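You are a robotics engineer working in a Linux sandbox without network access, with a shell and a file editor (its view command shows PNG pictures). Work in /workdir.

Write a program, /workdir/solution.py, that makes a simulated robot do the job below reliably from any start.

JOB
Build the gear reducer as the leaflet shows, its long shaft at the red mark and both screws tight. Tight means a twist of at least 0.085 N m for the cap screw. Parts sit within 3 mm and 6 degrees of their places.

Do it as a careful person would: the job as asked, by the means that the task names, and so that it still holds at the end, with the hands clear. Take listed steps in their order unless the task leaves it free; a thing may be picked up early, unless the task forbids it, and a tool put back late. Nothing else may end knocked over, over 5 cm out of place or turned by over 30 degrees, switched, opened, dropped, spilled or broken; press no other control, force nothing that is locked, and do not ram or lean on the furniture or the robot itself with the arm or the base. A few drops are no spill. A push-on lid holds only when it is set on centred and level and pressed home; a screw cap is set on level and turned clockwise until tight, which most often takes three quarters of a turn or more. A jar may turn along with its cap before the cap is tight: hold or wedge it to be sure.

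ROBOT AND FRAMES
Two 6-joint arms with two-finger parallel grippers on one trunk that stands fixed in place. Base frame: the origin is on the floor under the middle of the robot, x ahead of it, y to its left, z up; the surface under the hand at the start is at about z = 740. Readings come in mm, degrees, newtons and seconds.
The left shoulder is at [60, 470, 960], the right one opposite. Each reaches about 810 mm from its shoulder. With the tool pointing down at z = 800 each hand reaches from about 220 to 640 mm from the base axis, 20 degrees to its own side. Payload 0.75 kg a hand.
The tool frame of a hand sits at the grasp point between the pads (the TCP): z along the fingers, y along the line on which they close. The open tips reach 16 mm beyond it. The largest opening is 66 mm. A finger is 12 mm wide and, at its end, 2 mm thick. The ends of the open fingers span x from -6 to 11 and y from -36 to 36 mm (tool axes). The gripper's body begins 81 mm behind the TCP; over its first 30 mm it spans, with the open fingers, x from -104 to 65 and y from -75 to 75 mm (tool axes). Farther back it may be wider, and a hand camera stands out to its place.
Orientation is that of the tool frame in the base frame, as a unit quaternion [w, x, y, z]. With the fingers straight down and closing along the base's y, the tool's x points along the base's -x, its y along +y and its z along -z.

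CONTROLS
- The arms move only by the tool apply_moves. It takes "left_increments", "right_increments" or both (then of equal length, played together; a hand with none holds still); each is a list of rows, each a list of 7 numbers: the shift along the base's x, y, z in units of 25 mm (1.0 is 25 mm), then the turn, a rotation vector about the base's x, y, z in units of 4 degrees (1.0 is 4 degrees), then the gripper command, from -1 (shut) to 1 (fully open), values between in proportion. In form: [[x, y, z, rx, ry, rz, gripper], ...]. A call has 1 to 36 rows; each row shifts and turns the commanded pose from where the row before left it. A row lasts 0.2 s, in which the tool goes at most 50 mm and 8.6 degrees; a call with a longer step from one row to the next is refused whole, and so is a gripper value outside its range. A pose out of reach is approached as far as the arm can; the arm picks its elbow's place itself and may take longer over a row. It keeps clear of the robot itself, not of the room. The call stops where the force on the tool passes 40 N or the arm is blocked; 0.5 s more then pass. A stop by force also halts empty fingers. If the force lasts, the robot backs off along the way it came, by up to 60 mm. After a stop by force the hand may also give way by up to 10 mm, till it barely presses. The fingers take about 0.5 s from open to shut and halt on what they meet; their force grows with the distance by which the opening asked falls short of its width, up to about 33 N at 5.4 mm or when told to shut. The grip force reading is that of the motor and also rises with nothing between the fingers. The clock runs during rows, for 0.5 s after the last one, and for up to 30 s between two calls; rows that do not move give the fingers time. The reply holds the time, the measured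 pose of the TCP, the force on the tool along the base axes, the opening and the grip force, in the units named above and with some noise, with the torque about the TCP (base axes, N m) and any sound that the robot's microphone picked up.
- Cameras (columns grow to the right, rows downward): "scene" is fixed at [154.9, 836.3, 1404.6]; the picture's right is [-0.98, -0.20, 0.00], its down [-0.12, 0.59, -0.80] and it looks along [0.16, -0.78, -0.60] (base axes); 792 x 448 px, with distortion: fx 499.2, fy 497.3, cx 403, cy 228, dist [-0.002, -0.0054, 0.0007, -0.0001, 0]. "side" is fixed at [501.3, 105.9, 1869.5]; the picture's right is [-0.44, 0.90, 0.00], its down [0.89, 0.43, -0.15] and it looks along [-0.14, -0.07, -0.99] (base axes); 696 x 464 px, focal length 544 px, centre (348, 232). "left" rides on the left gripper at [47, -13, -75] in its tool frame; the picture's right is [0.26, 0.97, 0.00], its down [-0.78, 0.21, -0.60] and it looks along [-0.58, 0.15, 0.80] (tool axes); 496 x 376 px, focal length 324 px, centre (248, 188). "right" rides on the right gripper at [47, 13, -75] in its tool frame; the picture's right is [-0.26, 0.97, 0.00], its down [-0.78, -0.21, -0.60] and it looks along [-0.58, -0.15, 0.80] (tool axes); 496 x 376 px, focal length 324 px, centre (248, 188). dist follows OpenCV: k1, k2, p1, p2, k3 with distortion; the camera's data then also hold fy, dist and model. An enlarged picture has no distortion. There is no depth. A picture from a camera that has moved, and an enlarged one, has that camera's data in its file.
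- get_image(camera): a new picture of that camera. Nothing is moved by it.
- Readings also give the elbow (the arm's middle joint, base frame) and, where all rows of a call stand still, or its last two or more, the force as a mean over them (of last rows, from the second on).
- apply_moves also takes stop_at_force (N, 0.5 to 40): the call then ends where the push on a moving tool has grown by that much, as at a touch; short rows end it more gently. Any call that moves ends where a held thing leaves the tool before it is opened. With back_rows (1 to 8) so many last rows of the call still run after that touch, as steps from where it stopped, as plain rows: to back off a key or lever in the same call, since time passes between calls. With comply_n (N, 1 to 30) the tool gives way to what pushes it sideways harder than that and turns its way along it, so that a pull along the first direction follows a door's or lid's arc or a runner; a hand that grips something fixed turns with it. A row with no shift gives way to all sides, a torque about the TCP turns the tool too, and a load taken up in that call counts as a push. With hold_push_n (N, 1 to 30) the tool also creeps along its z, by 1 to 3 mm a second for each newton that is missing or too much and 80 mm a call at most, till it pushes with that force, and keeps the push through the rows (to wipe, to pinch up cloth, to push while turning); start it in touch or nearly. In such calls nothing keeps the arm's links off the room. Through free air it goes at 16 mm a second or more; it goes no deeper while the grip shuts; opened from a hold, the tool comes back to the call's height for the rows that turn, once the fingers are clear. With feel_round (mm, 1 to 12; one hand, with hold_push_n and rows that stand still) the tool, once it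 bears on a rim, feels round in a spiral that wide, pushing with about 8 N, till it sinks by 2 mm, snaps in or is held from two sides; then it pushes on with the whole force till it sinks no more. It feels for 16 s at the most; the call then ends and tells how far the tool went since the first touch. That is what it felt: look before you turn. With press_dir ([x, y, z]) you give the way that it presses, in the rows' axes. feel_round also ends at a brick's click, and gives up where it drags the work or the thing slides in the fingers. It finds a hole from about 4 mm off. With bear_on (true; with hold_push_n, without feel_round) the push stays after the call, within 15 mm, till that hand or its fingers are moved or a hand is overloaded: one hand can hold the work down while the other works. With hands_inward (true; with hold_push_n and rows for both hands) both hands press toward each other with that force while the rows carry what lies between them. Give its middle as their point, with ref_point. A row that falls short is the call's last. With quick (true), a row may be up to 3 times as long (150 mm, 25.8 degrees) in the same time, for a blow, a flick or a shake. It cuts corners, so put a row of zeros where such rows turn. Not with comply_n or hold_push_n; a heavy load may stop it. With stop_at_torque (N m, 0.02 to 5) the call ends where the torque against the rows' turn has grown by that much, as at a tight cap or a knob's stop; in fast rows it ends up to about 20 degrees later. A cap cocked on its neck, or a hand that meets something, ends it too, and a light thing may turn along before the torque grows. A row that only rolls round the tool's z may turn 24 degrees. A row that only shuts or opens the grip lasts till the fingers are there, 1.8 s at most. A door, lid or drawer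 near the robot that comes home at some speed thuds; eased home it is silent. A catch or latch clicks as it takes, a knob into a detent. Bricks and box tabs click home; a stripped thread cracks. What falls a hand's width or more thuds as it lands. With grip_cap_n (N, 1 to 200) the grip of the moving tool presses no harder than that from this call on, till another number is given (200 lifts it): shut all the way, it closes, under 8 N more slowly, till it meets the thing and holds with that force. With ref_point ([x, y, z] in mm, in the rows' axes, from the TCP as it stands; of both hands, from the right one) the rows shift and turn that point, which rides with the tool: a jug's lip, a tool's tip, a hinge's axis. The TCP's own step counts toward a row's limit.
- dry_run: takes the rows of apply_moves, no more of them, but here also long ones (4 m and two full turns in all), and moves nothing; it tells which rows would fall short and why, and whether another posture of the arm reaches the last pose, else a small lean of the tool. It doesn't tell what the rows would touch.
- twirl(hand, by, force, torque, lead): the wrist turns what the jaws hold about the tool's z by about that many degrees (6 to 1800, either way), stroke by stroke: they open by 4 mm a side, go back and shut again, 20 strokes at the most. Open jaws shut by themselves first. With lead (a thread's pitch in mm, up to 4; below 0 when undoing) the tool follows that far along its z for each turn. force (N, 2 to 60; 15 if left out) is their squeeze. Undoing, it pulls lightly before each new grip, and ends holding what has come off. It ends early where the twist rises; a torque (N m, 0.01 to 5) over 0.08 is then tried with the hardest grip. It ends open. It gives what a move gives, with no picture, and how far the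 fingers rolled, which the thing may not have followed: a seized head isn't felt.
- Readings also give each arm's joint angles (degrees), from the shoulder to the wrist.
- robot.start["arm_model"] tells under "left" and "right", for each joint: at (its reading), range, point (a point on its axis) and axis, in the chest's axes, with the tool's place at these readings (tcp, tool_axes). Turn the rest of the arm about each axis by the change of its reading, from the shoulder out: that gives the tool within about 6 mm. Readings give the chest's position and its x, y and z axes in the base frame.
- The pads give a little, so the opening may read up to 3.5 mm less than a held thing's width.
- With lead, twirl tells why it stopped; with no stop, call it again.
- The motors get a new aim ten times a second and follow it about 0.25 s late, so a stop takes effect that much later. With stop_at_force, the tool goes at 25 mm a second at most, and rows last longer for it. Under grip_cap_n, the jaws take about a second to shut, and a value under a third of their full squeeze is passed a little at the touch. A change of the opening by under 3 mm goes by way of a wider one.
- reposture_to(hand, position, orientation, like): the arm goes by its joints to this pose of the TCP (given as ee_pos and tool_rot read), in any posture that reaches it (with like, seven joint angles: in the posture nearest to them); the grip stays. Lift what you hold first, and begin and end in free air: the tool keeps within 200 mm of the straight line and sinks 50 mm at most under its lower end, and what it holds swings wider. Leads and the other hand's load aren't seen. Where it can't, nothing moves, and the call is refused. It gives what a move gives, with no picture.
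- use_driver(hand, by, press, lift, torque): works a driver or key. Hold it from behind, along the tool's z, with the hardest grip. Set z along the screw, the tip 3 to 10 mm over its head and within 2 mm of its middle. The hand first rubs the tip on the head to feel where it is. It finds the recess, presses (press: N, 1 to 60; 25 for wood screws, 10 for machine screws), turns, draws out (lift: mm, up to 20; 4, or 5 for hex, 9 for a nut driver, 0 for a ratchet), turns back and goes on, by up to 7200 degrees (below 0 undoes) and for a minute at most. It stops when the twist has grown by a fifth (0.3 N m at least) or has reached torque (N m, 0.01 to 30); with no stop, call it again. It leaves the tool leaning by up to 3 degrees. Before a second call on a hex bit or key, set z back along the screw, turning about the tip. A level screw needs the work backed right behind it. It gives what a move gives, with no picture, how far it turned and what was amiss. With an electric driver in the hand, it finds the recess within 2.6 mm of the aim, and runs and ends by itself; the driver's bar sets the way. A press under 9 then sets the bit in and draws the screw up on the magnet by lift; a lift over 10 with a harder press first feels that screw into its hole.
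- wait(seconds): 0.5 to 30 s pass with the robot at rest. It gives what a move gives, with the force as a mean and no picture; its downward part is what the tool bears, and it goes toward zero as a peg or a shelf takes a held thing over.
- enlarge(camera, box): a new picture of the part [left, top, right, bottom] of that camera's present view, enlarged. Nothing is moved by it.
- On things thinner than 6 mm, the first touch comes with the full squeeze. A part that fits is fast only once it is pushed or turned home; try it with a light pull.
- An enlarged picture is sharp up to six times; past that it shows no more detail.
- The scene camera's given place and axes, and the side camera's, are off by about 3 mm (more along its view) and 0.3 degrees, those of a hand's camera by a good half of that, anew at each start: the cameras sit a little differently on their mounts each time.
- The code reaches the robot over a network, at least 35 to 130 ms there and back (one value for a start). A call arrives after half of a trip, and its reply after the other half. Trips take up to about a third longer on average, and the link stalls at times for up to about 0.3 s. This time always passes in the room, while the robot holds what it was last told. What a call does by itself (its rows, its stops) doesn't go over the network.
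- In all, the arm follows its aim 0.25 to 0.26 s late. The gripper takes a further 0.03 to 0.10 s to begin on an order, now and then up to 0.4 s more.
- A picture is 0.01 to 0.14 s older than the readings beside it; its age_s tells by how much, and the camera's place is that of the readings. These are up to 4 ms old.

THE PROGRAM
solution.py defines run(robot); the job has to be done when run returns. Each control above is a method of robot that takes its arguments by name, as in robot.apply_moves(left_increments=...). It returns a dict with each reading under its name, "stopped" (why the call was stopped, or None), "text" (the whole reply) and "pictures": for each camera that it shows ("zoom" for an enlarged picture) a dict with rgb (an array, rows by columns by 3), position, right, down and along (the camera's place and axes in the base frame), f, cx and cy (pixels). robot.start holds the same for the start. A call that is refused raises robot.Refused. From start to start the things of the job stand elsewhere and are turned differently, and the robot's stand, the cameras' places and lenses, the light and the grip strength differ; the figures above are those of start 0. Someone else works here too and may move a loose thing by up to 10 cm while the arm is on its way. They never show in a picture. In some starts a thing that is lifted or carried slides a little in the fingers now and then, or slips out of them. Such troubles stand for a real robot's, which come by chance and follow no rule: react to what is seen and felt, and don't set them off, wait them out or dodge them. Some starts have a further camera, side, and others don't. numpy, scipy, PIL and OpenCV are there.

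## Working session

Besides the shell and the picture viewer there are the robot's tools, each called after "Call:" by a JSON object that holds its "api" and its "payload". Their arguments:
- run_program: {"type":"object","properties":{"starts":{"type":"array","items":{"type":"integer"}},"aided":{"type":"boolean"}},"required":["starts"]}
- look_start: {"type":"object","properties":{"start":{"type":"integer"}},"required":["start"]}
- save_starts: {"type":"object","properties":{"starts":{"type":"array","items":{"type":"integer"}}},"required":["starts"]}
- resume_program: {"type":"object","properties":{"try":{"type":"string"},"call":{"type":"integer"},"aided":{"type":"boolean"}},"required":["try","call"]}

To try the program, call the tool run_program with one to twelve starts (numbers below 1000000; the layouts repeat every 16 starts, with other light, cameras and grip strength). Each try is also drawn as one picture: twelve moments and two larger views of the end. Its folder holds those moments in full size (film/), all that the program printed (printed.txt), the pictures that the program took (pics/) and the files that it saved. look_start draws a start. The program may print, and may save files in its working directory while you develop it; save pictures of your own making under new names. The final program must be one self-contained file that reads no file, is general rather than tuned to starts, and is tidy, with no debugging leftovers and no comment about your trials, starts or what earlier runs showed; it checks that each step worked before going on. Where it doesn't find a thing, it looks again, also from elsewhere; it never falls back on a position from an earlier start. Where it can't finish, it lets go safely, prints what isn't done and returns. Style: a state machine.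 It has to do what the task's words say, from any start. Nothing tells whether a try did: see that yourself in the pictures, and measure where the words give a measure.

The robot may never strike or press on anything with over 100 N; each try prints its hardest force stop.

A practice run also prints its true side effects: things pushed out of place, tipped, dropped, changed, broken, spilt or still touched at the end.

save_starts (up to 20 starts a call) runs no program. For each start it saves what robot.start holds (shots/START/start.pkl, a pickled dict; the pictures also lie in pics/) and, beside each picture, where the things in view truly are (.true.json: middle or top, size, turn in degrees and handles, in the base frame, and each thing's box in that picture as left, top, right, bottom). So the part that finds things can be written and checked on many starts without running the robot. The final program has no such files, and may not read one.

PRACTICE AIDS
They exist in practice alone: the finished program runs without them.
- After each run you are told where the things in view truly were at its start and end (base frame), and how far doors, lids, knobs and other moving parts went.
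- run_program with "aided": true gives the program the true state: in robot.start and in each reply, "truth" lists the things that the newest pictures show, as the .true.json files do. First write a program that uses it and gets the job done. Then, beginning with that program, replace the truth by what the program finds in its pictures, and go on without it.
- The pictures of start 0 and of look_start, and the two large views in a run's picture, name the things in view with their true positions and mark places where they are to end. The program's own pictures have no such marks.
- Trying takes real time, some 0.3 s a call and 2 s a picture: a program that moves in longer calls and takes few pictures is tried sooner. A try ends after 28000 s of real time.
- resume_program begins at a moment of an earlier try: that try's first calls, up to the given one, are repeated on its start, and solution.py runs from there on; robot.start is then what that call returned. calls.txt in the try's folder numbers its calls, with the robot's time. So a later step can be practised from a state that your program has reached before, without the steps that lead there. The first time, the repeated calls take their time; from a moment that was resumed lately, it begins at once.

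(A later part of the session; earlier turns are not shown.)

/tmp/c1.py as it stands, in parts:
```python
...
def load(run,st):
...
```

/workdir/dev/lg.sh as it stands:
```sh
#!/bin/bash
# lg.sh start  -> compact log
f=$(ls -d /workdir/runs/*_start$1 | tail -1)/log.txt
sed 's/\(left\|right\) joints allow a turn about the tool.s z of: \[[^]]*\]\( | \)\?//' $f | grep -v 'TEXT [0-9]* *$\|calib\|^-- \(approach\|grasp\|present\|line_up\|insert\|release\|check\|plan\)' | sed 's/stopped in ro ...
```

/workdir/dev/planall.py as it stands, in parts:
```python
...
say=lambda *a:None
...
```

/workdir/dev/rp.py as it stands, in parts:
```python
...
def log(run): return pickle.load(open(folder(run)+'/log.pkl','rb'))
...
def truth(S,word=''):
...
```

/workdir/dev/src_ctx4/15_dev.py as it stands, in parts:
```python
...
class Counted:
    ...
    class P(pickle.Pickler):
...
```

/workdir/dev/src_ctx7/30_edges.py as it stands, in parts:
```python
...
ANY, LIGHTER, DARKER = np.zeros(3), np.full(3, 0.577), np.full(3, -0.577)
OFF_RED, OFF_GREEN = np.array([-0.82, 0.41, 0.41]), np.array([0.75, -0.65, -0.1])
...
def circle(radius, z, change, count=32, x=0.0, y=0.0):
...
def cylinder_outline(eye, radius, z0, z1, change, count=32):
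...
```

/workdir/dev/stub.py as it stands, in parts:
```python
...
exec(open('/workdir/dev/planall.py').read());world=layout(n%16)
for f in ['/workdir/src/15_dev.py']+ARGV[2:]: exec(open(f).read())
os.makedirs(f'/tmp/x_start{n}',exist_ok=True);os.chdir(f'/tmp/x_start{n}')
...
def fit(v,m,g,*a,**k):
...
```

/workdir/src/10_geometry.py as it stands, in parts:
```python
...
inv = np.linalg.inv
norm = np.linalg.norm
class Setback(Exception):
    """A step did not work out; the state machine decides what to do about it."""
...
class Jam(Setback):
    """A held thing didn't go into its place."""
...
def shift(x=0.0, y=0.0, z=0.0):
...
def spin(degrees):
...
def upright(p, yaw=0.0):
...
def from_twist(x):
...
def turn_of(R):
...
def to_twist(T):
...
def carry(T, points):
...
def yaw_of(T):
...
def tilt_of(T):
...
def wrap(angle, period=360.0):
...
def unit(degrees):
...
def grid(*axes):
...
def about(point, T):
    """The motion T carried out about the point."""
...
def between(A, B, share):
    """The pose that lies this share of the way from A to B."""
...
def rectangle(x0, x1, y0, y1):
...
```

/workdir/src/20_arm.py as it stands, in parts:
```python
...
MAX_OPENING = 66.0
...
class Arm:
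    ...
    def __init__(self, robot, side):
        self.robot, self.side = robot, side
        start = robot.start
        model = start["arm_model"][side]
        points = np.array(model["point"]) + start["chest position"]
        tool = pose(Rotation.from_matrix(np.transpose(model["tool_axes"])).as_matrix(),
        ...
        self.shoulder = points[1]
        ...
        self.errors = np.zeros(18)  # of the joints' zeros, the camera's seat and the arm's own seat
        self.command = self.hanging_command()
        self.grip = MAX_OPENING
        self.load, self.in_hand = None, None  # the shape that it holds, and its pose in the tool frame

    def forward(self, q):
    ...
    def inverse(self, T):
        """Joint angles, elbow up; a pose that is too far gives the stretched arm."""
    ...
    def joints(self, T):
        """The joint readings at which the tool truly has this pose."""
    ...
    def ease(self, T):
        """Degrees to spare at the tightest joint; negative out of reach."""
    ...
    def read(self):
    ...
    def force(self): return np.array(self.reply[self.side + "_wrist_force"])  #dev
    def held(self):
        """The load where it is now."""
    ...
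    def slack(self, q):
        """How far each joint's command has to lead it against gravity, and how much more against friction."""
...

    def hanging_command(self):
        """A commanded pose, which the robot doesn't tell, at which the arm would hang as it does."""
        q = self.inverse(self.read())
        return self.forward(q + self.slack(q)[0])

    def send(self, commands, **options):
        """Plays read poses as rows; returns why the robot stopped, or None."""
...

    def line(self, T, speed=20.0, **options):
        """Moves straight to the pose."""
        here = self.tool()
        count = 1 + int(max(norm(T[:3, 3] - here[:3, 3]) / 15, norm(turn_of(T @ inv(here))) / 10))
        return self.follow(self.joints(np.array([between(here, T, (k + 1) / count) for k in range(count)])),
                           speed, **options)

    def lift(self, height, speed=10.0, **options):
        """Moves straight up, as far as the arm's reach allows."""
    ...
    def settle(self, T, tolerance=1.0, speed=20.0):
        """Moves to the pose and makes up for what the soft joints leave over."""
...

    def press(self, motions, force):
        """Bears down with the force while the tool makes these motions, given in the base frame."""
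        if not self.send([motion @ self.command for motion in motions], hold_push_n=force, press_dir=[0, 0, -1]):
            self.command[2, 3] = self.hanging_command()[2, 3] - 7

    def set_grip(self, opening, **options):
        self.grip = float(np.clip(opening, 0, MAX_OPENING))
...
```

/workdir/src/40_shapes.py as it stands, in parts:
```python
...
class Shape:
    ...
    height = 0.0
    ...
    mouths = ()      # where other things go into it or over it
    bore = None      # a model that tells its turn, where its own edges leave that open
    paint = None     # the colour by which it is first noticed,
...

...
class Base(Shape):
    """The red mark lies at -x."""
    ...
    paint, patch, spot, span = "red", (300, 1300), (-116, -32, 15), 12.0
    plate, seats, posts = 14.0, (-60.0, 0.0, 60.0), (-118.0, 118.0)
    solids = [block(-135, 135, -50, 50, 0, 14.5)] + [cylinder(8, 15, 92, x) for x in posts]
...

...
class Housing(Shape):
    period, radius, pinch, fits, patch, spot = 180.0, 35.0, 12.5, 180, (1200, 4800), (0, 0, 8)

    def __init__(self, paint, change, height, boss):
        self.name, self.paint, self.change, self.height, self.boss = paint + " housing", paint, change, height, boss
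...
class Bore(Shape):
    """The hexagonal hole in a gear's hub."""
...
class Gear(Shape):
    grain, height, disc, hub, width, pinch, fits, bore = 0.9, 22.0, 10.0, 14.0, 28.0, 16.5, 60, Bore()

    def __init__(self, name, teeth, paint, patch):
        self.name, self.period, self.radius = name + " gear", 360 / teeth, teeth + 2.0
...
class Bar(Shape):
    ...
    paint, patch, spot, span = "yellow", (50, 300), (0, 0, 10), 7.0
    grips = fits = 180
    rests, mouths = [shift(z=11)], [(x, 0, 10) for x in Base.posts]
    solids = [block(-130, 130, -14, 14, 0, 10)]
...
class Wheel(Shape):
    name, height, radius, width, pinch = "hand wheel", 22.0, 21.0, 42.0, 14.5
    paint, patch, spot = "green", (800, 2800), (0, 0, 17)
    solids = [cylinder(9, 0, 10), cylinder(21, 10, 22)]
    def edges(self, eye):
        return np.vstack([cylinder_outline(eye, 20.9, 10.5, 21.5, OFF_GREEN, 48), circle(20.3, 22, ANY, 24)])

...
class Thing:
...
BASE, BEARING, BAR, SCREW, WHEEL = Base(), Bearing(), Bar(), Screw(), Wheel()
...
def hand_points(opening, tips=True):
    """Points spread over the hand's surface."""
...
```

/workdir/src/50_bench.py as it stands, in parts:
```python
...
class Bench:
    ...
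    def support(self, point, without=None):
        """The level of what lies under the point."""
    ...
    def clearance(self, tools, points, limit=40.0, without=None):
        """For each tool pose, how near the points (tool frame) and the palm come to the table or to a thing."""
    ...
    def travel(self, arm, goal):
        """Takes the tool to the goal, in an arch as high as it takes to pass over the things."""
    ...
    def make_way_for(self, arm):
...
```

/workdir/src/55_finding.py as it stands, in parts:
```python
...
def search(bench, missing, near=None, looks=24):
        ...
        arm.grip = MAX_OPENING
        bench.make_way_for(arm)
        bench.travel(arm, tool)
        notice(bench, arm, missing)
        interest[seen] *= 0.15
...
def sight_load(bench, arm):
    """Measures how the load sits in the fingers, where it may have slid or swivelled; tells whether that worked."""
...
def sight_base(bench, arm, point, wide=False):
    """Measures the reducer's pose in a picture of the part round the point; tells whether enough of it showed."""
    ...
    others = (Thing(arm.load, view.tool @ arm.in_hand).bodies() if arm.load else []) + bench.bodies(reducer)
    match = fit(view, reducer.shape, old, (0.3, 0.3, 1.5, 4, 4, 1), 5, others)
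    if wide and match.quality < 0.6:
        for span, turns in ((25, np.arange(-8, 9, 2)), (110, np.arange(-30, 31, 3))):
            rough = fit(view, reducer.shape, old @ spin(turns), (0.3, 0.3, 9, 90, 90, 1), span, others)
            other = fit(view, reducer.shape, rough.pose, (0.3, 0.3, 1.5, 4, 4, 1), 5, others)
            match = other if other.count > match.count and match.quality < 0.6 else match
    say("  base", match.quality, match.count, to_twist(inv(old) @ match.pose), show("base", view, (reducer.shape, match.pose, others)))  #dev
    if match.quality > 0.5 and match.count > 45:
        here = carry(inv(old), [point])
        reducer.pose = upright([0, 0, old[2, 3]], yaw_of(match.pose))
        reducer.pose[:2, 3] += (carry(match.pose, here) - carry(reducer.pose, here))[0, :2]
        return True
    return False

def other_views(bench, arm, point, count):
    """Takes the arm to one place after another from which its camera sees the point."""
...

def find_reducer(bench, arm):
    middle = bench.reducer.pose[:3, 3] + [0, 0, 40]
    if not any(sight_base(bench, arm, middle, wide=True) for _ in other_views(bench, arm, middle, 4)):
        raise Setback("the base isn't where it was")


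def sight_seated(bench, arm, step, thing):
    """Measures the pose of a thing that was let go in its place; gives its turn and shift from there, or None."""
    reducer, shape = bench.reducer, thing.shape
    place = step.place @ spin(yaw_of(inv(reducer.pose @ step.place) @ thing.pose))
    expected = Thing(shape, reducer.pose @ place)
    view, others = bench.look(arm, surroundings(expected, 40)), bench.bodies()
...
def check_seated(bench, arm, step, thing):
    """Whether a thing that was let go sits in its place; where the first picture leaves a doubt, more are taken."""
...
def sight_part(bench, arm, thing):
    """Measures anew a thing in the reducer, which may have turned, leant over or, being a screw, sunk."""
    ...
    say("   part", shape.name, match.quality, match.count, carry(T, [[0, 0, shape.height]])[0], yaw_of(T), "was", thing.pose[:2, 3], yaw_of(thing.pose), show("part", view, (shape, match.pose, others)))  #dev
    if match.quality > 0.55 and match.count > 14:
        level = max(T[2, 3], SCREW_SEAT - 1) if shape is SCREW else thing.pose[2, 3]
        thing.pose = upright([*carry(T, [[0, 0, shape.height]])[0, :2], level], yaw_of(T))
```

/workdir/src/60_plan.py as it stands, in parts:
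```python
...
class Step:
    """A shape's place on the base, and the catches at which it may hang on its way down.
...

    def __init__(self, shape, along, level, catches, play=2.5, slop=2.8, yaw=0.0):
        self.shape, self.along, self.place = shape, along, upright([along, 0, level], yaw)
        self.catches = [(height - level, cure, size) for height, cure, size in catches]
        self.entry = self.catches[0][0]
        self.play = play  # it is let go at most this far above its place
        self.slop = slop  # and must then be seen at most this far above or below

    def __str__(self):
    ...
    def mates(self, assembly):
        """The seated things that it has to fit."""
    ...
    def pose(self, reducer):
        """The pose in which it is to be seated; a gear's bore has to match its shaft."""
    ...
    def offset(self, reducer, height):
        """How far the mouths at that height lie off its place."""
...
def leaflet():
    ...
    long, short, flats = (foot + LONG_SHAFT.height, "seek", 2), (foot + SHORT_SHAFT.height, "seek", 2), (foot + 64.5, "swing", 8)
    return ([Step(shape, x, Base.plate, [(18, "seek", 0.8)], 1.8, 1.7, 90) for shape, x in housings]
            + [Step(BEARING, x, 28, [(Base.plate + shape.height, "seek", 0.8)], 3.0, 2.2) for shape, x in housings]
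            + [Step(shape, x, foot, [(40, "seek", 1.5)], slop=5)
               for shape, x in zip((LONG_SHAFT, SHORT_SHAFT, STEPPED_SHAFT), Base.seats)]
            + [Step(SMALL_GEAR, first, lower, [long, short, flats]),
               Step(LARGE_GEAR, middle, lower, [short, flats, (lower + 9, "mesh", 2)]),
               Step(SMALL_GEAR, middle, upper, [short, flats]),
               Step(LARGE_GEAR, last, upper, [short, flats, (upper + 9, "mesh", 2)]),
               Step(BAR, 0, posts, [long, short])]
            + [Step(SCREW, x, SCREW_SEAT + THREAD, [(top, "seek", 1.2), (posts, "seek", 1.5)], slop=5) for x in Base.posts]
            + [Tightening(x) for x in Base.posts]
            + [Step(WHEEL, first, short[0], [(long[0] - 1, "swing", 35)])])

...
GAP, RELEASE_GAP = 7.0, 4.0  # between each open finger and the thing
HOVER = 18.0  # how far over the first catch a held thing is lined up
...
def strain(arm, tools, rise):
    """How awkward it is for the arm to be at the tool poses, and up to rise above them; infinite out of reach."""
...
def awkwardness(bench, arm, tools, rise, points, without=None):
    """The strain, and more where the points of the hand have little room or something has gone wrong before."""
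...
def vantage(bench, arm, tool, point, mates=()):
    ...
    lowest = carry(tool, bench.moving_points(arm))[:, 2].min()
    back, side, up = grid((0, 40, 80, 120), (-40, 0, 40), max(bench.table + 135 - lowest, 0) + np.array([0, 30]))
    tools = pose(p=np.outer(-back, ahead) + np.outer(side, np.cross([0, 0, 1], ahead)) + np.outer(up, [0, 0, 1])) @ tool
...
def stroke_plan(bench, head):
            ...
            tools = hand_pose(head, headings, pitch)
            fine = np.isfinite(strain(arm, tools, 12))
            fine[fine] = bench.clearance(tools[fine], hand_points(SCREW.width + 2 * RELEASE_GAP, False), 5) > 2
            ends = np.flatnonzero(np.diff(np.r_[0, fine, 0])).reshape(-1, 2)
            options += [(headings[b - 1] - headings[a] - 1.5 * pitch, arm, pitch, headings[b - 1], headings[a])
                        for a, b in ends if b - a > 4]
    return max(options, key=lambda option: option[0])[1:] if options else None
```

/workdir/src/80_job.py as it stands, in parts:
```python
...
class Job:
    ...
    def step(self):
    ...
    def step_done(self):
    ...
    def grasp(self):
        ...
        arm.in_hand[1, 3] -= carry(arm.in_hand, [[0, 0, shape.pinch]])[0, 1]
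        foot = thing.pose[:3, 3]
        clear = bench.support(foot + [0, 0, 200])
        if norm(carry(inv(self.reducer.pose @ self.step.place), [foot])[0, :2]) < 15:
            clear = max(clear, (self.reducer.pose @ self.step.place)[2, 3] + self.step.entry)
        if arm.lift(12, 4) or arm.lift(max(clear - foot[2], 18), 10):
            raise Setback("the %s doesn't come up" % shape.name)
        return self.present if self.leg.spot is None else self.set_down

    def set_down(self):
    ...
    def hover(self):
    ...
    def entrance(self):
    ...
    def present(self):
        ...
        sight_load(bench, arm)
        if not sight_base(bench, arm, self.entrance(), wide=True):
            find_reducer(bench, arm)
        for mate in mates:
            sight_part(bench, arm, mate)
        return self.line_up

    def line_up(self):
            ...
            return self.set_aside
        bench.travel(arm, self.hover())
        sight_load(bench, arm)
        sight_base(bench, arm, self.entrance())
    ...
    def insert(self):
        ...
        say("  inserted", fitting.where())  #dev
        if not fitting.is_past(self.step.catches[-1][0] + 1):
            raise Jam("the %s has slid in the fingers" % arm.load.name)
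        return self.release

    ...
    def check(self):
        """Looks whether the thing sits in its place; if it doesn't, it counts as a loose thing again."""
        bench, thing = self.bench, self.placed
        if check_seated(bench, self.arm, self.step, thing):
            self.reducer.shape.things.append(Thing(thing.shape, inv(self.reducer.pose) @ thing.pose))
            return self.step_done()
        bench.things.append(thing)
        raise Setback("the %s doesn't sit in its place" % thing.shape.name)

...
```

```bash
cd /workdir; ls runs/022_start144 | head; for s in 144 145 154 155 156 157; do echo == $s; dev/lg.sh $s | awk '/===== strokes/{f=1; print} /-- plan/{f=0} f && /part screw/{z=$0; sub(/\] .*/,"",z); n=split(z,a," "); zz=a[n]; q=$3} f && /stroke /{c++; sub(/^ +stroke/,""); L[c]="z" zz " q" q $0; if($NF!="None"){if(!p[c-1])print L[c-1]; print L[c]; p[c]=1} else if(p[c-1]==1){print L[c];p[c]=2}}' | sed 's/the torque grew by the amount asked/STOP/' | cut -c1-110; done; python3 - <<'P'
exec(open('/workdir/dev/rp.py').read())
S=list(log(144)['snaps'].values())[-1];print({t['name'] for t in truth(S)})
P
```

```text
calls.txt
film
film.png
log.pkl
log.txt
pics
printed.txt
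solution.py
== 144
===== strokes left 0.0 98.61 -181.39
z110.2 q0.74 1956.93 279.72 8.4 [4. -4.1 -3.2] [0.06, 0.05, 0.03] None
z109.6 q0.74 2217.21 260.29 8.1 [0.3 -0.1 2.4] [0.08, 0.07, -0.04] STOP
z107.8 q0.85 2496.6 279.39 8.4 [2.7 -2.2 -0.6] [0.1, 0.01, 0.1] None
z107.6 q0.74 3055.04 279.16 8.6 [5.5 -5.4 0.1] [-0.03, 0.15, 0.14] None
z109.3 q0.74 3268.0 212.96 7.8 [0.9 -1.1 -4.5] [0.04, 0.1, -0.01] STOP
===== strokes right 0.0 189.78 -90.22
z114.1 q0.85 279.91 279.91 8.6 [4.3 4.5 0.1] [-0.15, 0.13, -0.01] None
z109.9 q0.78 1960.04 280.22 7.5 [3.4 4.2 0.3] [-0.14, 0.08, 0.0] None
z109.4 q0.8 2198.01 237.97 8.7 [-0.1 -0.5 -2.8] [-0.03, 0.01, -0.08] STOP
z108. q0.82 2476.14 278.13 0.1 [-1.1 -3. 1.2] [0.06, -0.04, -0.02] the held thing left the tool
z107.6 q0.88 2731.47 255.33 8.7 [0.4 0.3 0.6] [-0.06, 0.05, -0.01] STOP
== 145
===== strokes right 30.0 96.98 -23.02
===== strokes right 40.0 102.01 -27.99
===== strokes right 40.0 101.66 -28.34
z115.2 q0.84 129.89 129.89 8.3 [-7.8 -9.3 -0.8] [-0.01, 0.06, 0.06] None
z119.9 q0.28 258.62 128.73 0.2 [3. 6.4 0.2] [-0.01, 0.06, -0.05] the held thing left the tool
===== strokes right 30.0 91.24 -23.76
z113.6 q0.88 115.07 115.07 8.5 [-6.3 -6.4 0.5] [0.13, 0.01, 0.02] None
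z109.5 q0.96 1727.97 114.9 8.2 [-3.3 -5.9 0.7] [-0.08, -0.04, 0.06] None
z109.4 q1.0 1803.69 75.71 8.0 [-0.9 -0.5 5.1] [-0.15, 0.1, 0.02] STOP
z110. q0.98 1918.94 115.25 8.6 [-4.6 -3.5 -0.6] [0.09, -0.03, -0.02] None
z109.3 q0.92 2724.58 114.99 8.2 [-3.8 -3.4 1.2] [0.1, -0.06, 0.07] None
z109.4 q0.92 2832.23 107.65 0.1 [6.7 6. 2.9] [-0.11, 0.08, -0.07] the held thing left the tool
z109.8 q0.89 2880.37 48.14 0.0 [-1.6 -2.1 0.3] [0.06, -0.11, 0.02] the held thing left the tool
===== strokes left 20.0 37.19 -102.81
z115.6 q0.82 139.89 139.89 8.3 [-7.2 3.7 -0.2] [-0.04, -0.06, 0.03] None
===== strokes left 20.0 36.98 -103.02
z110.1 q0.85 2098.8 139.59 8.9 [-6.7 2. -0.2] [0.01, -0.11, 0.14] None
z109.7 q0.93 2102.43 3.63 8.2 [-4.9 4.9 -3.7] [-0.12, -0.07, -0.11] STOP
z109.6 q0.8 2241.61 139.18 8.4 [-8.5 3.1 0.1] [0.03, -0.13, 0.12] None
== 154
===== strokes left 0.0 103.18 -176.82
z108.5 q0.74 2240.18 280.07 8.5 [2. -2.7 -2.8] [-0.02, -0.1, 0.08] None
z108. q0.79 2349.76 109.58 8.7 [1.4 -0.1 1.4] [0.07, 0.1, -0.01] STOP
z107.7 q0.88 2629.14 279.38 8.4 [3.8 -3. 0.2] [-0.04, -0.08, 0.08] None
===== strokes right 5.0 132.85 -37.15
z110.2 q0.96 2035.13 169.71 8.5 [-7. -7.1 -0.2] [0.13, -0.1, 0.03] None
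z110. q0.96 2178.53 143.41 8.0 [3.5 4.1 5.7] [-0.07, 0.12, -0.05] STOP
z109.8 q0.93 2348.36 169.83 8.8 [-4.8 -6.7 1.7] [0.03, -0.06, 0.05] None
== 155
===== strokes right 0.0 191.92 -88.08
z109.3 q0.72 1958.13 279.59 8.5 [7.2 7. -0.1] [-0.12, 0.03, 0.03] None
z108. q0.91 2199.42 241.29 7.9 [2.4 1.5 -0.3] [-0.05, 0.06, -0.06] STOP
z106.9 q0.84 2210.21 10.79 7.7 [2.9 3.6 6.7] [-0.14, 0.07, 0.01] STOP
z107.2 q0.94 2286.56 76.35 7.3 [1.2 4.7 7. ] [-0.24, 0.14, -0.04] STOP
===== strokes right 0.0 170.95 -109.05
z114.2 q0.87 279.91 279.91 8.7 [2.3 0.1 1.1] [0.01, -0.17, 0.01] None
z109.7 q0.83 1958.92 279.65 8.4 [2.9 1. -1.9] [-0.02, -0.14, 0.05] None
z109.3 q0.83 2183.01 224.09 8.8 [2.1 0.9 -5.1] [-0.03, -0.01, -0.07] STOP
z107.8 q0.97 2234.08 51.07 8.6 [-0.2 -0.3 1. ] [0.05, -0.02, -0.04] STOP
z107.7 q0.97 2513.32 279.24 8.4 [7.2 4.1 -1.2] [-0.03, 0.1, 0.1] None
== 156
===== strokes right 0.0 182.87 -97.13
z109.2 q0.89 2236.96 279.25 9.0 [5.4 3.5 -1.1] [0.02, -0.17, 0.08] None
z107.8 q0.89 2264.56 27.6 8.9 [-1.1 -1.8 5.4] [-0.03, -0.02, -0.11] STOP
z107.8 q0.97 2543.59 279.02 8.5 [2.6 1.4 -1.6] [0.1, -0.01, 0.1] None
===== strokes left 0.0 98.57 -181.43
z107.8 q0.81 2238.13 279.36 8.2 [4.1 -3.1 0.3] [-0.1, -0.08, 0.07] None
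z107.8 q0.75 2276.44 38.32 8.4 [1.5 -0.8 6.2] [-0.06, 0.03, -0.06] STOP
z107.9 q0.75 2556.26 279.82 7.8 [6.2 -6.5 0.6] [0.1, 0.07, 0.03] None
== 157
===== strokes left 0.0 100.29 -179.71
z109.8 q0.72 1956.97 279.33 8.9 [1.1 -0.4 1.1] [0.05, 0.0, 0.02] None
z109.7 q0.61 2209.44 252.47 7.9 [0.4 -0.6 -4.1] [0.04, 0.01, -0.02] STOP
z107.7 q0.88 2488.78 279.34 8.8 [2.8 -3.4 -3.5] [0.05, 0.08, 0.07] None
===== strokes right 0.0 191.37 -88.63
z109.8 q0.91 2238.29 279.13 8.1 [0.2 1.3 -0.5] [0.03, -0.04, 0.14] None
z108.1 q0.91 2273.8 35.51 8.3 [-1.2 -0.6 4.7] [0.0, -0.02, -0.06] STOP
z109.4 q0.92 2521.03 247.23 0.2 [3. 3.1 -0.2] [-0.01, 0.03, -0.04] the held thing left the tool
z108.9 q0.98 2799.69 278.66 7.8 [0.2 0.1 -1.4] [-0.16, 0.07, 0.15] None
z109.1 q0.96 3058.48 258.78 0.0 [0.7 0.6 -0.3] [0.18, -0.11, -0.05] the held thing left the tool
{'stepped shaft', 'small gear', 'reducer base', 'ball bearing', 'long shaft', 'short shaft', 'large gear', 'flanged housing', 'bridge bar', 'hand wheel'}
```

```bash
cd /workdir; rm -rf dev/src_ctx8; cp -r src dev/src_ctx8; cat > src/70_fitting.py <<'E'


# ---------------------------------------------------------------- fitting a held thing into its place

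DIPS = 12  # at one catch


class Fitting:
    """Takes what the arm holds down to its place, the pose P, past the catches of the step.

    Each of the ways past a catch (seek, corner, swing, mesh) tells whether it worked."""

    def __init__(self, bench, arm, step, P):
        self.bench, self.arm, self.step, self.P = bench, arm, step, P
        self.offset = np.zeros(2)  # of the mouth that it goes for
        self.trim = np.zeros(2)    # what seeking has added to that
        self.landed = np.zeros(2)  # where, counted from the mouth, the last dip came down

    def miss(self):
        """How far the held thing is from its place."""
        return self.arm.held().pose[:3, 3] - self.P[:3, 3]

    def where(self): return np.r_[turn_of(self.arm.held().pose @ inv(self.P)), self.miss() - [*self.offset, 0]]  #dev
    def height(self):
        return self.miss()[2]

    def is_past(self, level):
        return self.height() < level - np.clip(0.3 * level, 2.1, 3.5)

    def goes_past(self, level):
        """Whether the thing has passed the catch; where that is in doubt, it is pushed a little farther."""
        if self.height() < level - 1 and not self.is_past(level):
            self.move(max(level - 8, -3), 2)
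            say("     more", self.where(), self.arm.force())  #dev
        return self.is_past(level)

    def tool_at(self, height):
        return shift(*(self.offset + self.trim), height) @ self.P @ inv(self.arm.in_hand)

    def follow(self, tools, speed, turn):
        if self.arm.follow(self.arm.joints(tools), speed, turn, free=False):
            raise Jam("the %s was stopped on its way in" % self.step.shape.name)

    def move(self, height, speed):
        self.follow(self.arm.straight(self.tool_at(height)), speed, 7)

    def dip(self, level, attempt=0):
        """Comes down on the catch from just above; tells whether the thing went past."""
        if self.height() > self.step.entry + HOVER / 2:
            self.arm.line(self.tool_at(level + 5), 7)
            self.arm.settle(self.tool_at(level + 2.5), 0.8)
        elif attempt or self.height() > level + 6:
            if attempt:
                self.move(level + 4.5, 4)
            if attempt % 3 == 2:
                sight_load(self.bench, self.arm)
            self.move(level + 3, 6)
        before = self.miss()
        was = self.where()  #dev
        self.move(level - 4.5 - min(attempt, 1), 2)
        self.landed = (0.65 * before + 0.35 * self.miss())[:2] - self.offset
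        say("   dip", attempt, level, self.trim, was, self.where(), self.arm.force())  #dev
        return self.goes_past(level)

    def seek(self, level, capture):
        """Dips at one spot after another, each time where the mouth most likely is."""
        spots = capture * np.column_stack(grid(np.linspace(-3, 3, 25), np.linspace(-3, 3, 25)))
        chance, drifts = np.exp(-0.5 * (norm(spots, axis=1) / capture) ** 2), []
        for attempt in range(DIPS):
            if self.dip(level, attempt):
                return True
            drifts.append(self.landed - self.trim)
            chance *= 1 - 0.8 * np.exp(-(norm(spots - self.landed, axis=1) / capture) ** 2)
            self.trim = np.clip(spots[chance.argmax()] - np.sum(drifts[-4:], 0) / (len(drifts[-4:]) + 0.5), -7, 7)
        return False

    def way_by_corner(self, corner, level, tilt):
        """Tool poses: the flange's corner tilted down over the pocket, in it, against its walls, and level again."""
        outward = self.P[:3, :2] @ np.sign(corner)
        turn = tilt * np.cross([0, 0, 1], outward) / norm(outward)
        tip = carry(self.P, [[*corner, 0]])[0]
        return np.array([pose(p=reach * outward + [0, 0, height]) @ about(tip, from_twist(np.r_[share * turn, 0, 0, 0]))
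                         for reach, height, share in ((-3.5, level + 4, 1), (-3.5, 0.5, 1), (4, 0, 1), (4, -2.5, 0))]) @ self.tool_at(0)

    def corner(self, level, tilt):
        """Lets two walls of a pocket guide the flange into it."""
        arm, shape = self.arm, self.step.shape

        def cost(corner):
            return awkwardness(self.bench, arm, self.way_by_corner(corner, level, tilt)[1:3], 10, hand_points(shape.width, False)).sum()

        for corner in sorted(shape.corners, key=cost):
            above, *rest = self.way_by_corner(corner, level, tilt)
            arm.line(above, 7, turn=3)
            arm.settle(above, 1.5)
            for tool in rest:
                self.follow(arm.straight(tool), 2.5, 2)
                say("   corner", np.sign(corner), to_twist(inv(tool @ arm.in_hand) @ arm.held().pose), arm.force())  #dev
            sight_load(self.bench, arm)
            say("   cornered", self.where())  #dev
            if self.is_past(level) and tilt_of(arm.held().pose) < 2.5:
                self.move(-1, 3)
                return True
            self.move(level + 10, 4)
        return False

    def room_to_turn(self, level):
        """How far the hand can swing round the thing, clockwise (negative) and the other way."""
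        ends = []
        for turns in np.outer([-1, 1], np.arange(0, 76, 5.0)):
            tools = about(self.P[:3, 3], spin(turns)) @ self.tool_at(level)
            room = self.bench.clearance(tools, hand_points(self.step.shape.width, False), 10)
            fine = (self.arm.ease(tools) > 0) & (room > min(3, room[0] - 0.5))
            ends.append(turns[max(np.argmin(np.r_[fine, False]) - 1, 0)])
        return ends

    def swing(self, level, angle):
        """Turns the thing to and fro while it bears lightly on the flats, farther each time, till it drops over them."""
        if self.dip(level):
            return True
        for attempt, wanted in enumerate(angle * np.array([1, -2, 4, -8, 8, -8, 8])):
            turn = np.clip(wanted, *self.room_to_turn(level))
            axis = self.P[:3, 3] + [*(self.offset + self.trim), 0]
            self.follow(about(axis, spin(np.linspace(0, turn, 9)[1:])) @ self.tool_at(level - 3.5), 10, 4)
            self.P = self.P @ spin(turn)
            say("   swung", turn, self.where(), self.arm.force())  #dev
            if self.goes_past(level):
                return True
            if attempt:
                self.trim = 1.5 * unit(137.0 * attempt) * (attempt > 1)
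                if self.dip(level, attempt):
                    return True
        return False

    def mesh(self, level, angle):
        """Turns the gear, with its shaft, till its teeth stand over the gaps of its partner's."""
        reducer, shape = self.bench.reducer, self.step.shape
        partner = reducer.shape.partner(self.step)
        gap = shape.period / 2 - yaw_of(partner.pose) * shape.period / partner.shape.period
        gap += np.degrees(((inv(reducer.pose) @ self.arm.held().pose)[1, 3] - partner.pose[1, 3]) / shape.radius)
        meshing = self.P @ spin(wrap(gap - yaw_of(inv(reducer.pose) @ self.P), shape.period))
        self.offset, self.trim = self.miss()[:2], 1.5 * reducer.pose[:2, 0]
        for attempt, turn in enumerate(angle * np.array([0, 1, -1, 2, -2, 0.5, -0.5, 1.5, -1.5, 0])):
            if self.height() < level + 2:
                self.move(level + 3, 4)
            self.P = meshing @ spin(turn)
            if self.dip(level, attempt):
                self.trim = np.zeros(2)
                return True
        return False

    def push_home(self):
        stalls = 0
        while self.height() > self.step.play and stalls < self.step.pushes:
            before = self.height()
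            self.move(max(before - 9, -2) - 1.5 * stalls, 4)
            say("   down", self.where(), self.arm.force())  #dev
            if self.height() > max(before - 1.5, self.step.play):
                stalls += 1
                sight_load(self.bench, self.arm)

    def run(self):
        for level, cure, size in self.step.catches:
            self.offset = self.step.offset(self.bench.reducer, level)
            if not self.is_past(level) and not getattr(self, cure)(level, size):
                return
        self.push_home()
E
python3 - <<'P'
import re
def sub(f,a,b,n=1):
    s=open('/workdir/src/'+f).read();assert s.count(a)==n,(f,a,s.count(a));open('/workdir/src/'+f,'w').write(s.replace(a,b))
sub('20_arm.py','''    def line(self, T, speed=20.0, **options):
        """Moves straight to the pose."""
        here = self.tool()
        count = 1 + int(max(norm(T[:3, 3] - here[:3, 3]) / 15, norm(turn_of(T @ inv(here))) / 10))
        return self.follow(self.joints(np.array([between(here, T, (k + 1) / count) for k in range(count)])),
                           speed, **options)
''','''    def straight(self, T):
        """Tool poses along the straight way to the pose."""
        here = self.tool()
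        count = 1 + int(max(norm(T[:3, 3] - here[:3, 3]) / 15, norm(turn_of(T @ inv(here))) / 10))
        return np.array([between(here, T, (k + 1) / count) for k in range(count)])

    def line(self, T, speed=20.0, **options):
        return self.follow(self.joints(self.straight(T)), speed, **options)
''')
sub('20_arm.py','''    def press(self, motions, force):
        """Bears down with the force while the tool makes these motions, given in the base frame."""
        if not self.send([motion @ self.command for motion in motions], hold_push_n=force, press_dir=[0, 0, -1]):
            self.command[2, 3] = self.hanging_command()[2, 3] - 7

''','')
sub('20_arm.py','''        self.command = self.hanging_command()
''','''        joints = self.inverse(self.read())
        self.command = self.forward(joints + self.slack(joints)[0])  # a guess at first, as the robot doesn't tell it
''')
sub('20_arm.py','''    def hanging_command(self):
        """A commanded pose, which the robot doesn't tell, at which the arm would hang as it does."""
        q = self.inverse(self.read())
        return self.forward(q + self.slack(q)[0])

''','')
sub('40_shapes.py','''180.0, 35.0, 12.5, 180, (1200, 4800), (0, 0, 8)
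''','''180.0, 35.0, 12.5, 180, (1200, 4800), (0, 0, 8)
    corners = rectangle(-26.7, 26.7, -21.7, 21.7)  # of the flange, which are rounded
''')
sub('40_shapes.py','''cylinder_outline(eye, 20.9, 10.5, 21.5, OFF_GREEN, 48), circle(20.3, 22, ANY, 24)''','''cylinder_outline(eye, 20.9, 10.2, 20.3, OFF_GREEN, 48), circle(18.8, 22, ANY, 24)''')
sub('40_shapes.py','''plate, seats, posts = 14.0,''','''plate, seats, posts = 14.5,''')
sub('60_plan.py','''    def __init__(self, shape, along, level, catches, play=2.5, slop=2.8, yaw=0.0):
        self.shape, self.along, self.place = shape, along, upright([along, 0, level], yaw)
        self.catches = [(height - level, cure, size) for height, cure, size in catches]
        self.entry = self.catches[0][0]
        self.play = play  # it is let go at most this far above its place
        self.slop = slop  # and must then be seen at most this far above or below
''','''    def __init__(self, shape, along, level, catches, play=2.5, pushes=3, slop=2.8, yaw=0.0):
        self.shape, self.along, self.place = shape, along, upright([along, 0, level], yaw)
        self.catches = [(height - level, cure, size) for height, cure, size in catches]
        self.entry = self.catches[0][0]
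        self.hold = min(height for height, cure, _ in self.catches if cure != "mesh")  # past this, it is safe to let go
        self.play = play      # it is let go at most this far above its place,
        self.pushes = pushes  # or after so many pushes that get it no farther,
        self.slop = slop      # and must then be seen at most this far above or below
''')
sub('60_plan.py','''    return ([Step(shape, x, Base.plate, [(18, "seek", 0.8)], 1.8, 1.7, 90) for shape, x in housings]
            + [Step(BEARING, x, 28, [(Base.plate + shape.height, "seek", 0.8)], 3.0, 2.2) for shape, x in housings]
''','''    teeth, lip = Gear.disc + 0.5, (long[0] - BAR.height, "seek", 2)
    return ([Step(shape, x, Base.plate, [(18.8, "corner", 8)], play=2.2, slop=1.7, yaw=90) for shape, x in housings]
            + [Step(BEARING, x, 28.4, [(Base.plate + shape.height, "seek", 0.8)], play=3, pushes=1, slop=2.2) for shape, x in housings]
''')
sub('60_plan.py','(lower + 9, "mesh", 2)','(lower + teeth, "mesh", 2)')
sub('60_plan.py','(upper + 9, "mesh", 2)','(upper + teeth, "mesh", 2)')
sub('60_plan.py','Step(BAR, 0, posts, [long, short])','Step(BAR, 0, posts, [long, lip, short], slop=3.5)')
sub('60_plan.py','''[(top, "seek", 1.2), (posts, "seek", 1.5)], slop=5) for x in Base.posts]''','''[(top, "seek", 1.2), (posts, "seek", 1.5)], play=3.5, pushes=1, slop=5)
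               for x in Base.posts]''')
sub('60_plan.py','''Step(WHEEL, first, short[0], [(long[0] - 1, "swing", 35)])''','''Step(WHEEL, first, 108, [(long[0] - 2, "swing", 35)], pushes=4)''')
sub('60_plan.py','''grid((0, 40, 80, 120), (-40, 0, 40), max''','''grid((0, 40, 80, 130, 190), (-100, -45, 0, 45, 100), max''')
sub('60_plan.py','''            fine = np.isfinite(strain(arm, tools, 12))
            fine[fine] = bench.clearance(tools[fine], hand_points(SCREW.width + 2 * RELEASE_GAP, False), 5) > 2
            ends = np.flatnonzero(np.diff(np.r_[0, fine, 0])).reshape(-1, 2)
            options += [(headings[b - 1] - headings[a] - 1.5 * pitch, arm, pitch, headings[b - 1], headings[a])
                        for a, b in ends if b - a > 4]
''','''            ease = np.minimum(arm.ease(tools), arm.ease(shift(z=12) @ tools))
            ease[ease > 0] *= bench.clearance(tools[ease > 0], hand_points(SCREW.width + 2 * RELEASE_GAP, False), 5) > 2
            for margin in (0, 4, 8):
                ends = np.flatnonzero(np.diff(np.r_[0, ease > margin, 0])).reshape(-1, 2)
                options += [(headings[b - 1] - headings[a] - 1.5 * pitch + 10 * margin, arm, pitch, headings[b - 1], headings[a])
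                            for a, b in ends if b - a > 4]
''')
# finding
sub('55_finding.py','''    match = fit(view, reducer.shape, old, (0.3, 0.3, 1.5, 4, 4, 1), 5, others)
    if wide and match.quality < 0.6:
        for span, turns in ((25, np.arange(-8, 9, 2)), (110, np.arange(-30, 31, 3))):
            rough = fit(view, reducer.shape, old @ spin(turns), (0.3, 0.3, 9, 90, 90, 1), span, others)
            other = fit(view, reducer.shape, rough.pose, (0.3, 0.3, 1.5, 4, 4, 1), 5, others)
            match = other if other.count > match.count and match.quality < 0.6 else match
''','''    guess, spread = shift(z=bench.table - old[2, 3]) @ old, (0.3, 0.3, 1.5 if wide else 0.6, 4, 4, 1.2)
    match = fit(view, reducer.shape, guess, spread, 5, others)
    for span, turns in ((25, np.arange(-8, 9, 2)), (110, np.arange(-30, 31, 3))):
        if wide and match.quality < 0.6:
            rough = fit(view, reducer.shape, guess @ spin(turns), (0.3, 0.3, 9, 90, 90, 1), span, others)
            other = fit(view, reducer.shape, rough.pose, spread, 5, others)
            match = other if other.count > max(match.count, 60) else match
''')
sub('55_finding.py','''    if match.quality > 0.5 and match.count > 45:
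        here = carry(inv(old), [point])
        reducer.pose = upright([0, 0, old[2, 3]], yaw_of(match.pose))
        reducer.pose[:2, 3] += (carry(match.pose, here) - carry(reducer.pose, here))[0, :2]
        return True
''','''    if match.quality > 0.5 and match.count > (18 if match.quality > 0.7 else 45):
        here, turned = carry(inv(old), [point]), spin(yaw_of(match.pose))
        reducer.pose = pose(p=(carry(match.pose, here) - carry(turned, here))[0]) @ turned
        return True
''')
sub('55_finding.py','''def find_reducer(bench, arm):
    middle = bench.reducer.pose[:3, 3] + [0, 0, 40]
    if not any(sight_base(bench, arm, middle, wide=True) for _ in other_views(bench, arm, middle, 4)):
        raise Setback("the base isn't where it was")
''','''def find_reducer(bench, arm):
    """Looks for the reducer from other places, with the other hand where this one is full; gives the arm that saw it."""
    middle = bench.reducer.pose[:3, 3] + [0, 0, 40]
    for looker in sorted(bench.arms, key=lambda other: (other.load is not None, other is not arm)):
        bench.make_way_for(looker)
        if not looker.load:
            looker.grip = MAX_OPENING
        if any(sight_base(bench, looker, middle, wide=True) for _ in other_views(bench, looker, middle, 4)):
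            return looker
    raise Setback("the base isn't where it was")
''')
sub('55_finding.py','''    if match.quality > 0.55 and match.count > 14:
        level = max''','''    quality, count = (0.7, 25) if isinstance(shape, Shaft) else (0.55, 14)
    if match.quality > quality and match.count > count:
        level = max''')
sub('80_job.py','''        if not sight_base(bench, arm, self.entrance(), wide=True):
            find_reducer(bench, arm)
        for mate in mates:
            sight_part(bench, arm, mate)
''','''        looker = arm if sight_base(bench, arm, self.entrance(), wide=True) else find_reducer(bench, arm)
        for mate in mates:
            sight_part(bench, looker, mate)
''')
sub('80_job.py','''        bench.travel(arm, self.hover())
''','''        bench.make_way_for(arm)
        bench.travel(arm, self.hover())
''')
sub('80_job.py','''        if not fitting.is_past(self.step.catches[-1][0] + 1):
            raise Jam("the %s has slid in the fingers" % arm.load.name)
''','''        if not fitting.is_past(self.step.hold + 0.5):
            raise Jam("the %s hangs %.0f mm above its place" % (arm.load.name, fitting.height()))
''')
sub('80_job.py','''        foot = thing.pose[:3, 3]
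        clear = bench.support(foot + [0, 0, 200])
        if norm(carry(inv(self.reducer.pose @ self.step.place), [foot])[0, :2]) < 15:
            clear = max(clear, (self.reducer.pose @ self.step.place)[2, 3] + self.step.entry)
        if arm.lift(12, 4) or arm.lift(max(clear - foot[2], 18), 10):
            raise Setback("the %s doesn't come up" % shape.name)
        return self.present if self.leg.spot is None else self.set_down
''','''        off = inv(self.step.pose(self.reducer)) @ thing.pose
        if shape.on_shaft and norm(off[:2, 3]) < 5 and tilt_of(off) < 6 and off[2, 3] < self.step.entry + 3 and self.setbacks < 5:
            self.turn, self.leg.spot = yaw_of(off), None
            return self.insert
        return self.lift_out

    def lift_out(self):
        """Lifts the load clear of what it stands in or beside."""
        arm, foot = self.arm, self.arm.held().pose[:3, 3]
        clear, place = self.bench.support(foot + [0, 0, 200]), self.step.pose(self.reducer)[:3, 3]
        if norm((foot - place)[:2]) < 15:
            clear = max(clear, place[2] + self.step.entry)
        if arm.lift(12, 4) or arm.lift(max(clear - foot[2], 18), 10):
            raise Setback("the %s doesn't come up" % arm.load.name)
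        return self.present if self.leg.spot is None else self.set_down
''')
sub('80_job.py','''        bench, thing = self.bench, self.placed
        if check_seated(bench, self.arm, self.step, thing):
            self.reducer.shape.things.append(Thing(thing.shape, inv(self.reducer.pose) @ thing.pose))
            return self.step_done()
        bench.things.append(thing)
''','''        bench, thing, mates = self.bench, self.placed, self.step.mates(self.reducer.shape)
        if thing.shape.bore:  # the shaft has turned along with the gear
            mates[0].pose = upright(mates[0].pose[:3, 3], yaw_of(inv(self.reducer.pose) @ thing.pose))
        if check_seated(bench, self.arm, self.step, thing):
            self.reducer.shape.things.append(Thing(thing.shape, inv(self.reducer.pose) @ thing.pose))
            return self.step_done()
        bench.things.append(thing)
        for mate in mates:
            sight_part(bench, self.arm, mate)
''')
sub('40_shapes.py','''    bore = None ''','''    on_shaft = False  # whether it goes over a shaft, which it might pull out when it is lifted again
    bore = None ''')
sub('40_shapes.py','''0.9, 22.0, 10.0, 14.0, 28.0, 16.5, 60, Bore()
''','''0.9, 22.0, 10.0, 14.0, 28.0, 16.5, 60, Bore()
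    on_shaft = True
''')
sub('40_shapes.py','''    grips = fits = 180
''','''    grips, fits, on_shaft = 180, 180, True
''')
sub('40_shapes.py','''    name, height, radius, width, pinch = "hand wheel", 22.0, 21.0, 42.0, 14.5
''','''    name, height, radius, width, pinch, on_shaft = "hand wheel", 22.0, 21.0, 42.0, 14.5, True
''')
P
cat dev/stub.py; cat dev/lib.py | head -17
```

```text
"""kinematic stub with an oracle for sight: catches crashes only"""
import sys,pickle,os,json,numpy as np,time
n=int(sys.argv[1]);ARGV=sys.argv;sys.argv=sys.argv[:1];__name__='stub'
exec(open('/workdir/dev/planall.py').read());world=layout(n%16)
for f in ['/workdir/src/15_dev.py']+ARGV[2:]: exec(open(f).read())
os.makedirs(f'/tmp/x_start{n}',exist_ok=True);os.chdir(f'/tmp/x_start{n}')
if not world.all_of(TOOL_BLOCK):
    P=upright([300,-500,740]);world.things+=[Thing(TOOL_BLOCK,P)]+[Thing(s,P@T) for s,T in COMES_WITH[TOOL_BLOCK]]
s0=pickle.load(open(f'/workdir/shots/{n%32}/start.pkl','rb'));rng=np.random.default_rng(n);P_FAIL=float(os.environ.get('FAIL',0))
class R:
    start=s0;Refused=EOFError
    def __init__(s): s.A={k:Arm(s,k) for k in('left','right')};s.T={k:a.read() for k,a in s.A.items()};s.o=dict(left=66,right=66);s.t=0;s.floor=None
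    def rep(s,**k):
        r=dict(s0);r['t']=s.t;r['text']='t: 0'
        for a,T in s.T.items():
            x,y,z,w=Rotation.from_matrix(T[:3,:3]).as_quat();r[a+'_tool_rot']=[w,x,y,z];r[a+'_ee_pos']=T[:3,3].tolist();r[a+'_opening']=s.o[a]
        r.update(k);return r
    def apply_moves(s,**k):
        for a,arm in s.A.items():
            for row in k.get(a+'_increments',[]):
                row=np.array(row);assert np.linalg.norm(row[:3])<=2 and np.linalg.norm(row[3:6])<=2.15*(3 if k.get('quick') else 1) and abs(row[6])<=1,row
                C=arm.command;arm.command=pose(Rotation.from_rotvec(row[3:6]*4,degrees=True).as_matrix()@C[:3,:3],C[:3,3]+25*row[:3]);s.o[a]=33*(row[6]+1) or JOB.step.shape.width-1;s.t+=.2
                q=arm.inverse(arm.command);q0=arm.inverse(s.T[a]);sag,f=arm.slack(q0);sag,f=arm.slack(q-sag);s.T[a]=arm.forward(np.clip(q0,q-sag-f,q-sag+f))
        s.t+=.6
        stopped='stub' if rng.random()<P_FAIL/5 else None
        if stopped:
            for a,arm in s.A.items():
                if a+'_increments' in k: arm.command=s.T[a]
        if rng.random()<P_FAIL/10 and JOB.arm.load:
            s.o[JOB.arm.side]=0;s.drop(JOB.arm.load)
        return s.rep(stopped=stopped)
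    def drop(s,shape):
        spots,c=free_spots(JOB.bench,shape);world.things.append(Thing(shape,pose(p=spots[rng.integers(len(spots))])@shape.rests[-1]))
    def get_image(s,camera):
        r=s.enlarge(camera,0);r['pictures'][camera]=r['pictures']['zoom'];return r
    def enlarge(s,camera,box):
        C=s.T[camera]@s.A[camera].mount;p=dict(s0['pictures'][camera]);p.update(position=C[:3,3],right=C[:3,0],down=C[:3,1],along=C[:3,2]);return s.rep(pictures={'zoom':p})
def fit(v,m,g,*a,**k):
    g=np.reshape(g,(-1,4,4))
    if m is BASE: return Match(world.reducer.pose,.9,99,.9,np.eye(6))
    if rng.random()<P_FAIL:
        if JOB.leg and m is JOB.leg.thing.shape and JOB.leg.thing in JOB.bench.things and len(world.all_of(m))<2: world.things.append(Thing(m,JOB.leg.thing.pose))
        return Match(g[0],.1,3,.1,np.eye(6))
    return Match(g[len(g)//2],.9,99,.9,np.eye(6))
def notice(bench,arm,missing):
    v=bench.look(arm)
    for t in list(world.things):
        s=BASE if t is world.reducer else t.shape
        if s in missing() and v.inside(v.pixels([t.pose[:3,3]]),20)[0]:
            register(bench,Thing(s,t.pose),missing())
            for o in list(world.things):
                if o is not world.reducer and (o is t or o.shape in [x for x,_ in COMES_WITH.get(s,[])]): world.things.remove(o)
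if P_FAIL:
    real=Fitting.is_past;Fitting.is_past=lambda s,l:real(s,l) and rng.random()>.3
robot=Counted(R());JOB=Job(robot);t0=time.time();dev_run(JOB);print('sim',robot.t,'calls',robot.calls,'cpu',time.time()-t0)
import sys,pickle,glob,json,time; sys.path.insert(0,'/workdir/dev')
for f in sorted(glob.glob('/workdir/src/*.py')): exec(compile(open(f).read(),f,'exec'))
from mont import mont
np.set_printoptions(suppress=True,precision=2,linewidth=170)
def overlay(v,model,T,others=(),s=1.0,im=None,gamma=.8):
    if im is None: im=cv2.resize((255*(v.rgb/255)**gamma).astype(np.uint8),None,fx=s,fy=s,interpolation=cv2.INTER_CUBIC)
    E=visible_edges(v,model,T,list(others))
    if len(E)==0: return im
    L=inv(v.T)@T;scale=v.focal/carry(L,E[:,:3])[:,2].mean();noise=np.hypot(.45,.1*scale)
    f,n,c=v.search(L,E,max(2,.4*model.grain*scale));U=v.project(carry(L,E[:,:3]));good=(abs(((f-U)*n).sum(1))<2*noise)&(c>5)
    for u,g in zip((U+.5)*s-.5,good): cv2.circle(im,tuple(np.round(u*8).astype(int)),9,(0,255,255) if g else (255,0,255),-1,cv2.LINE_AA,3)
    return im
def run_pics(folder):
    out=[]
    for f in sorted(glob.glob(f'/workdir/runs/{folder}/pics/*.png')):
        d=json.load(open(f[:-4]+'.json'));d['rgb']=cv2.imread(f)[:,:,::-1].copy();d['file']=f;out.append(d)
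    return out
```

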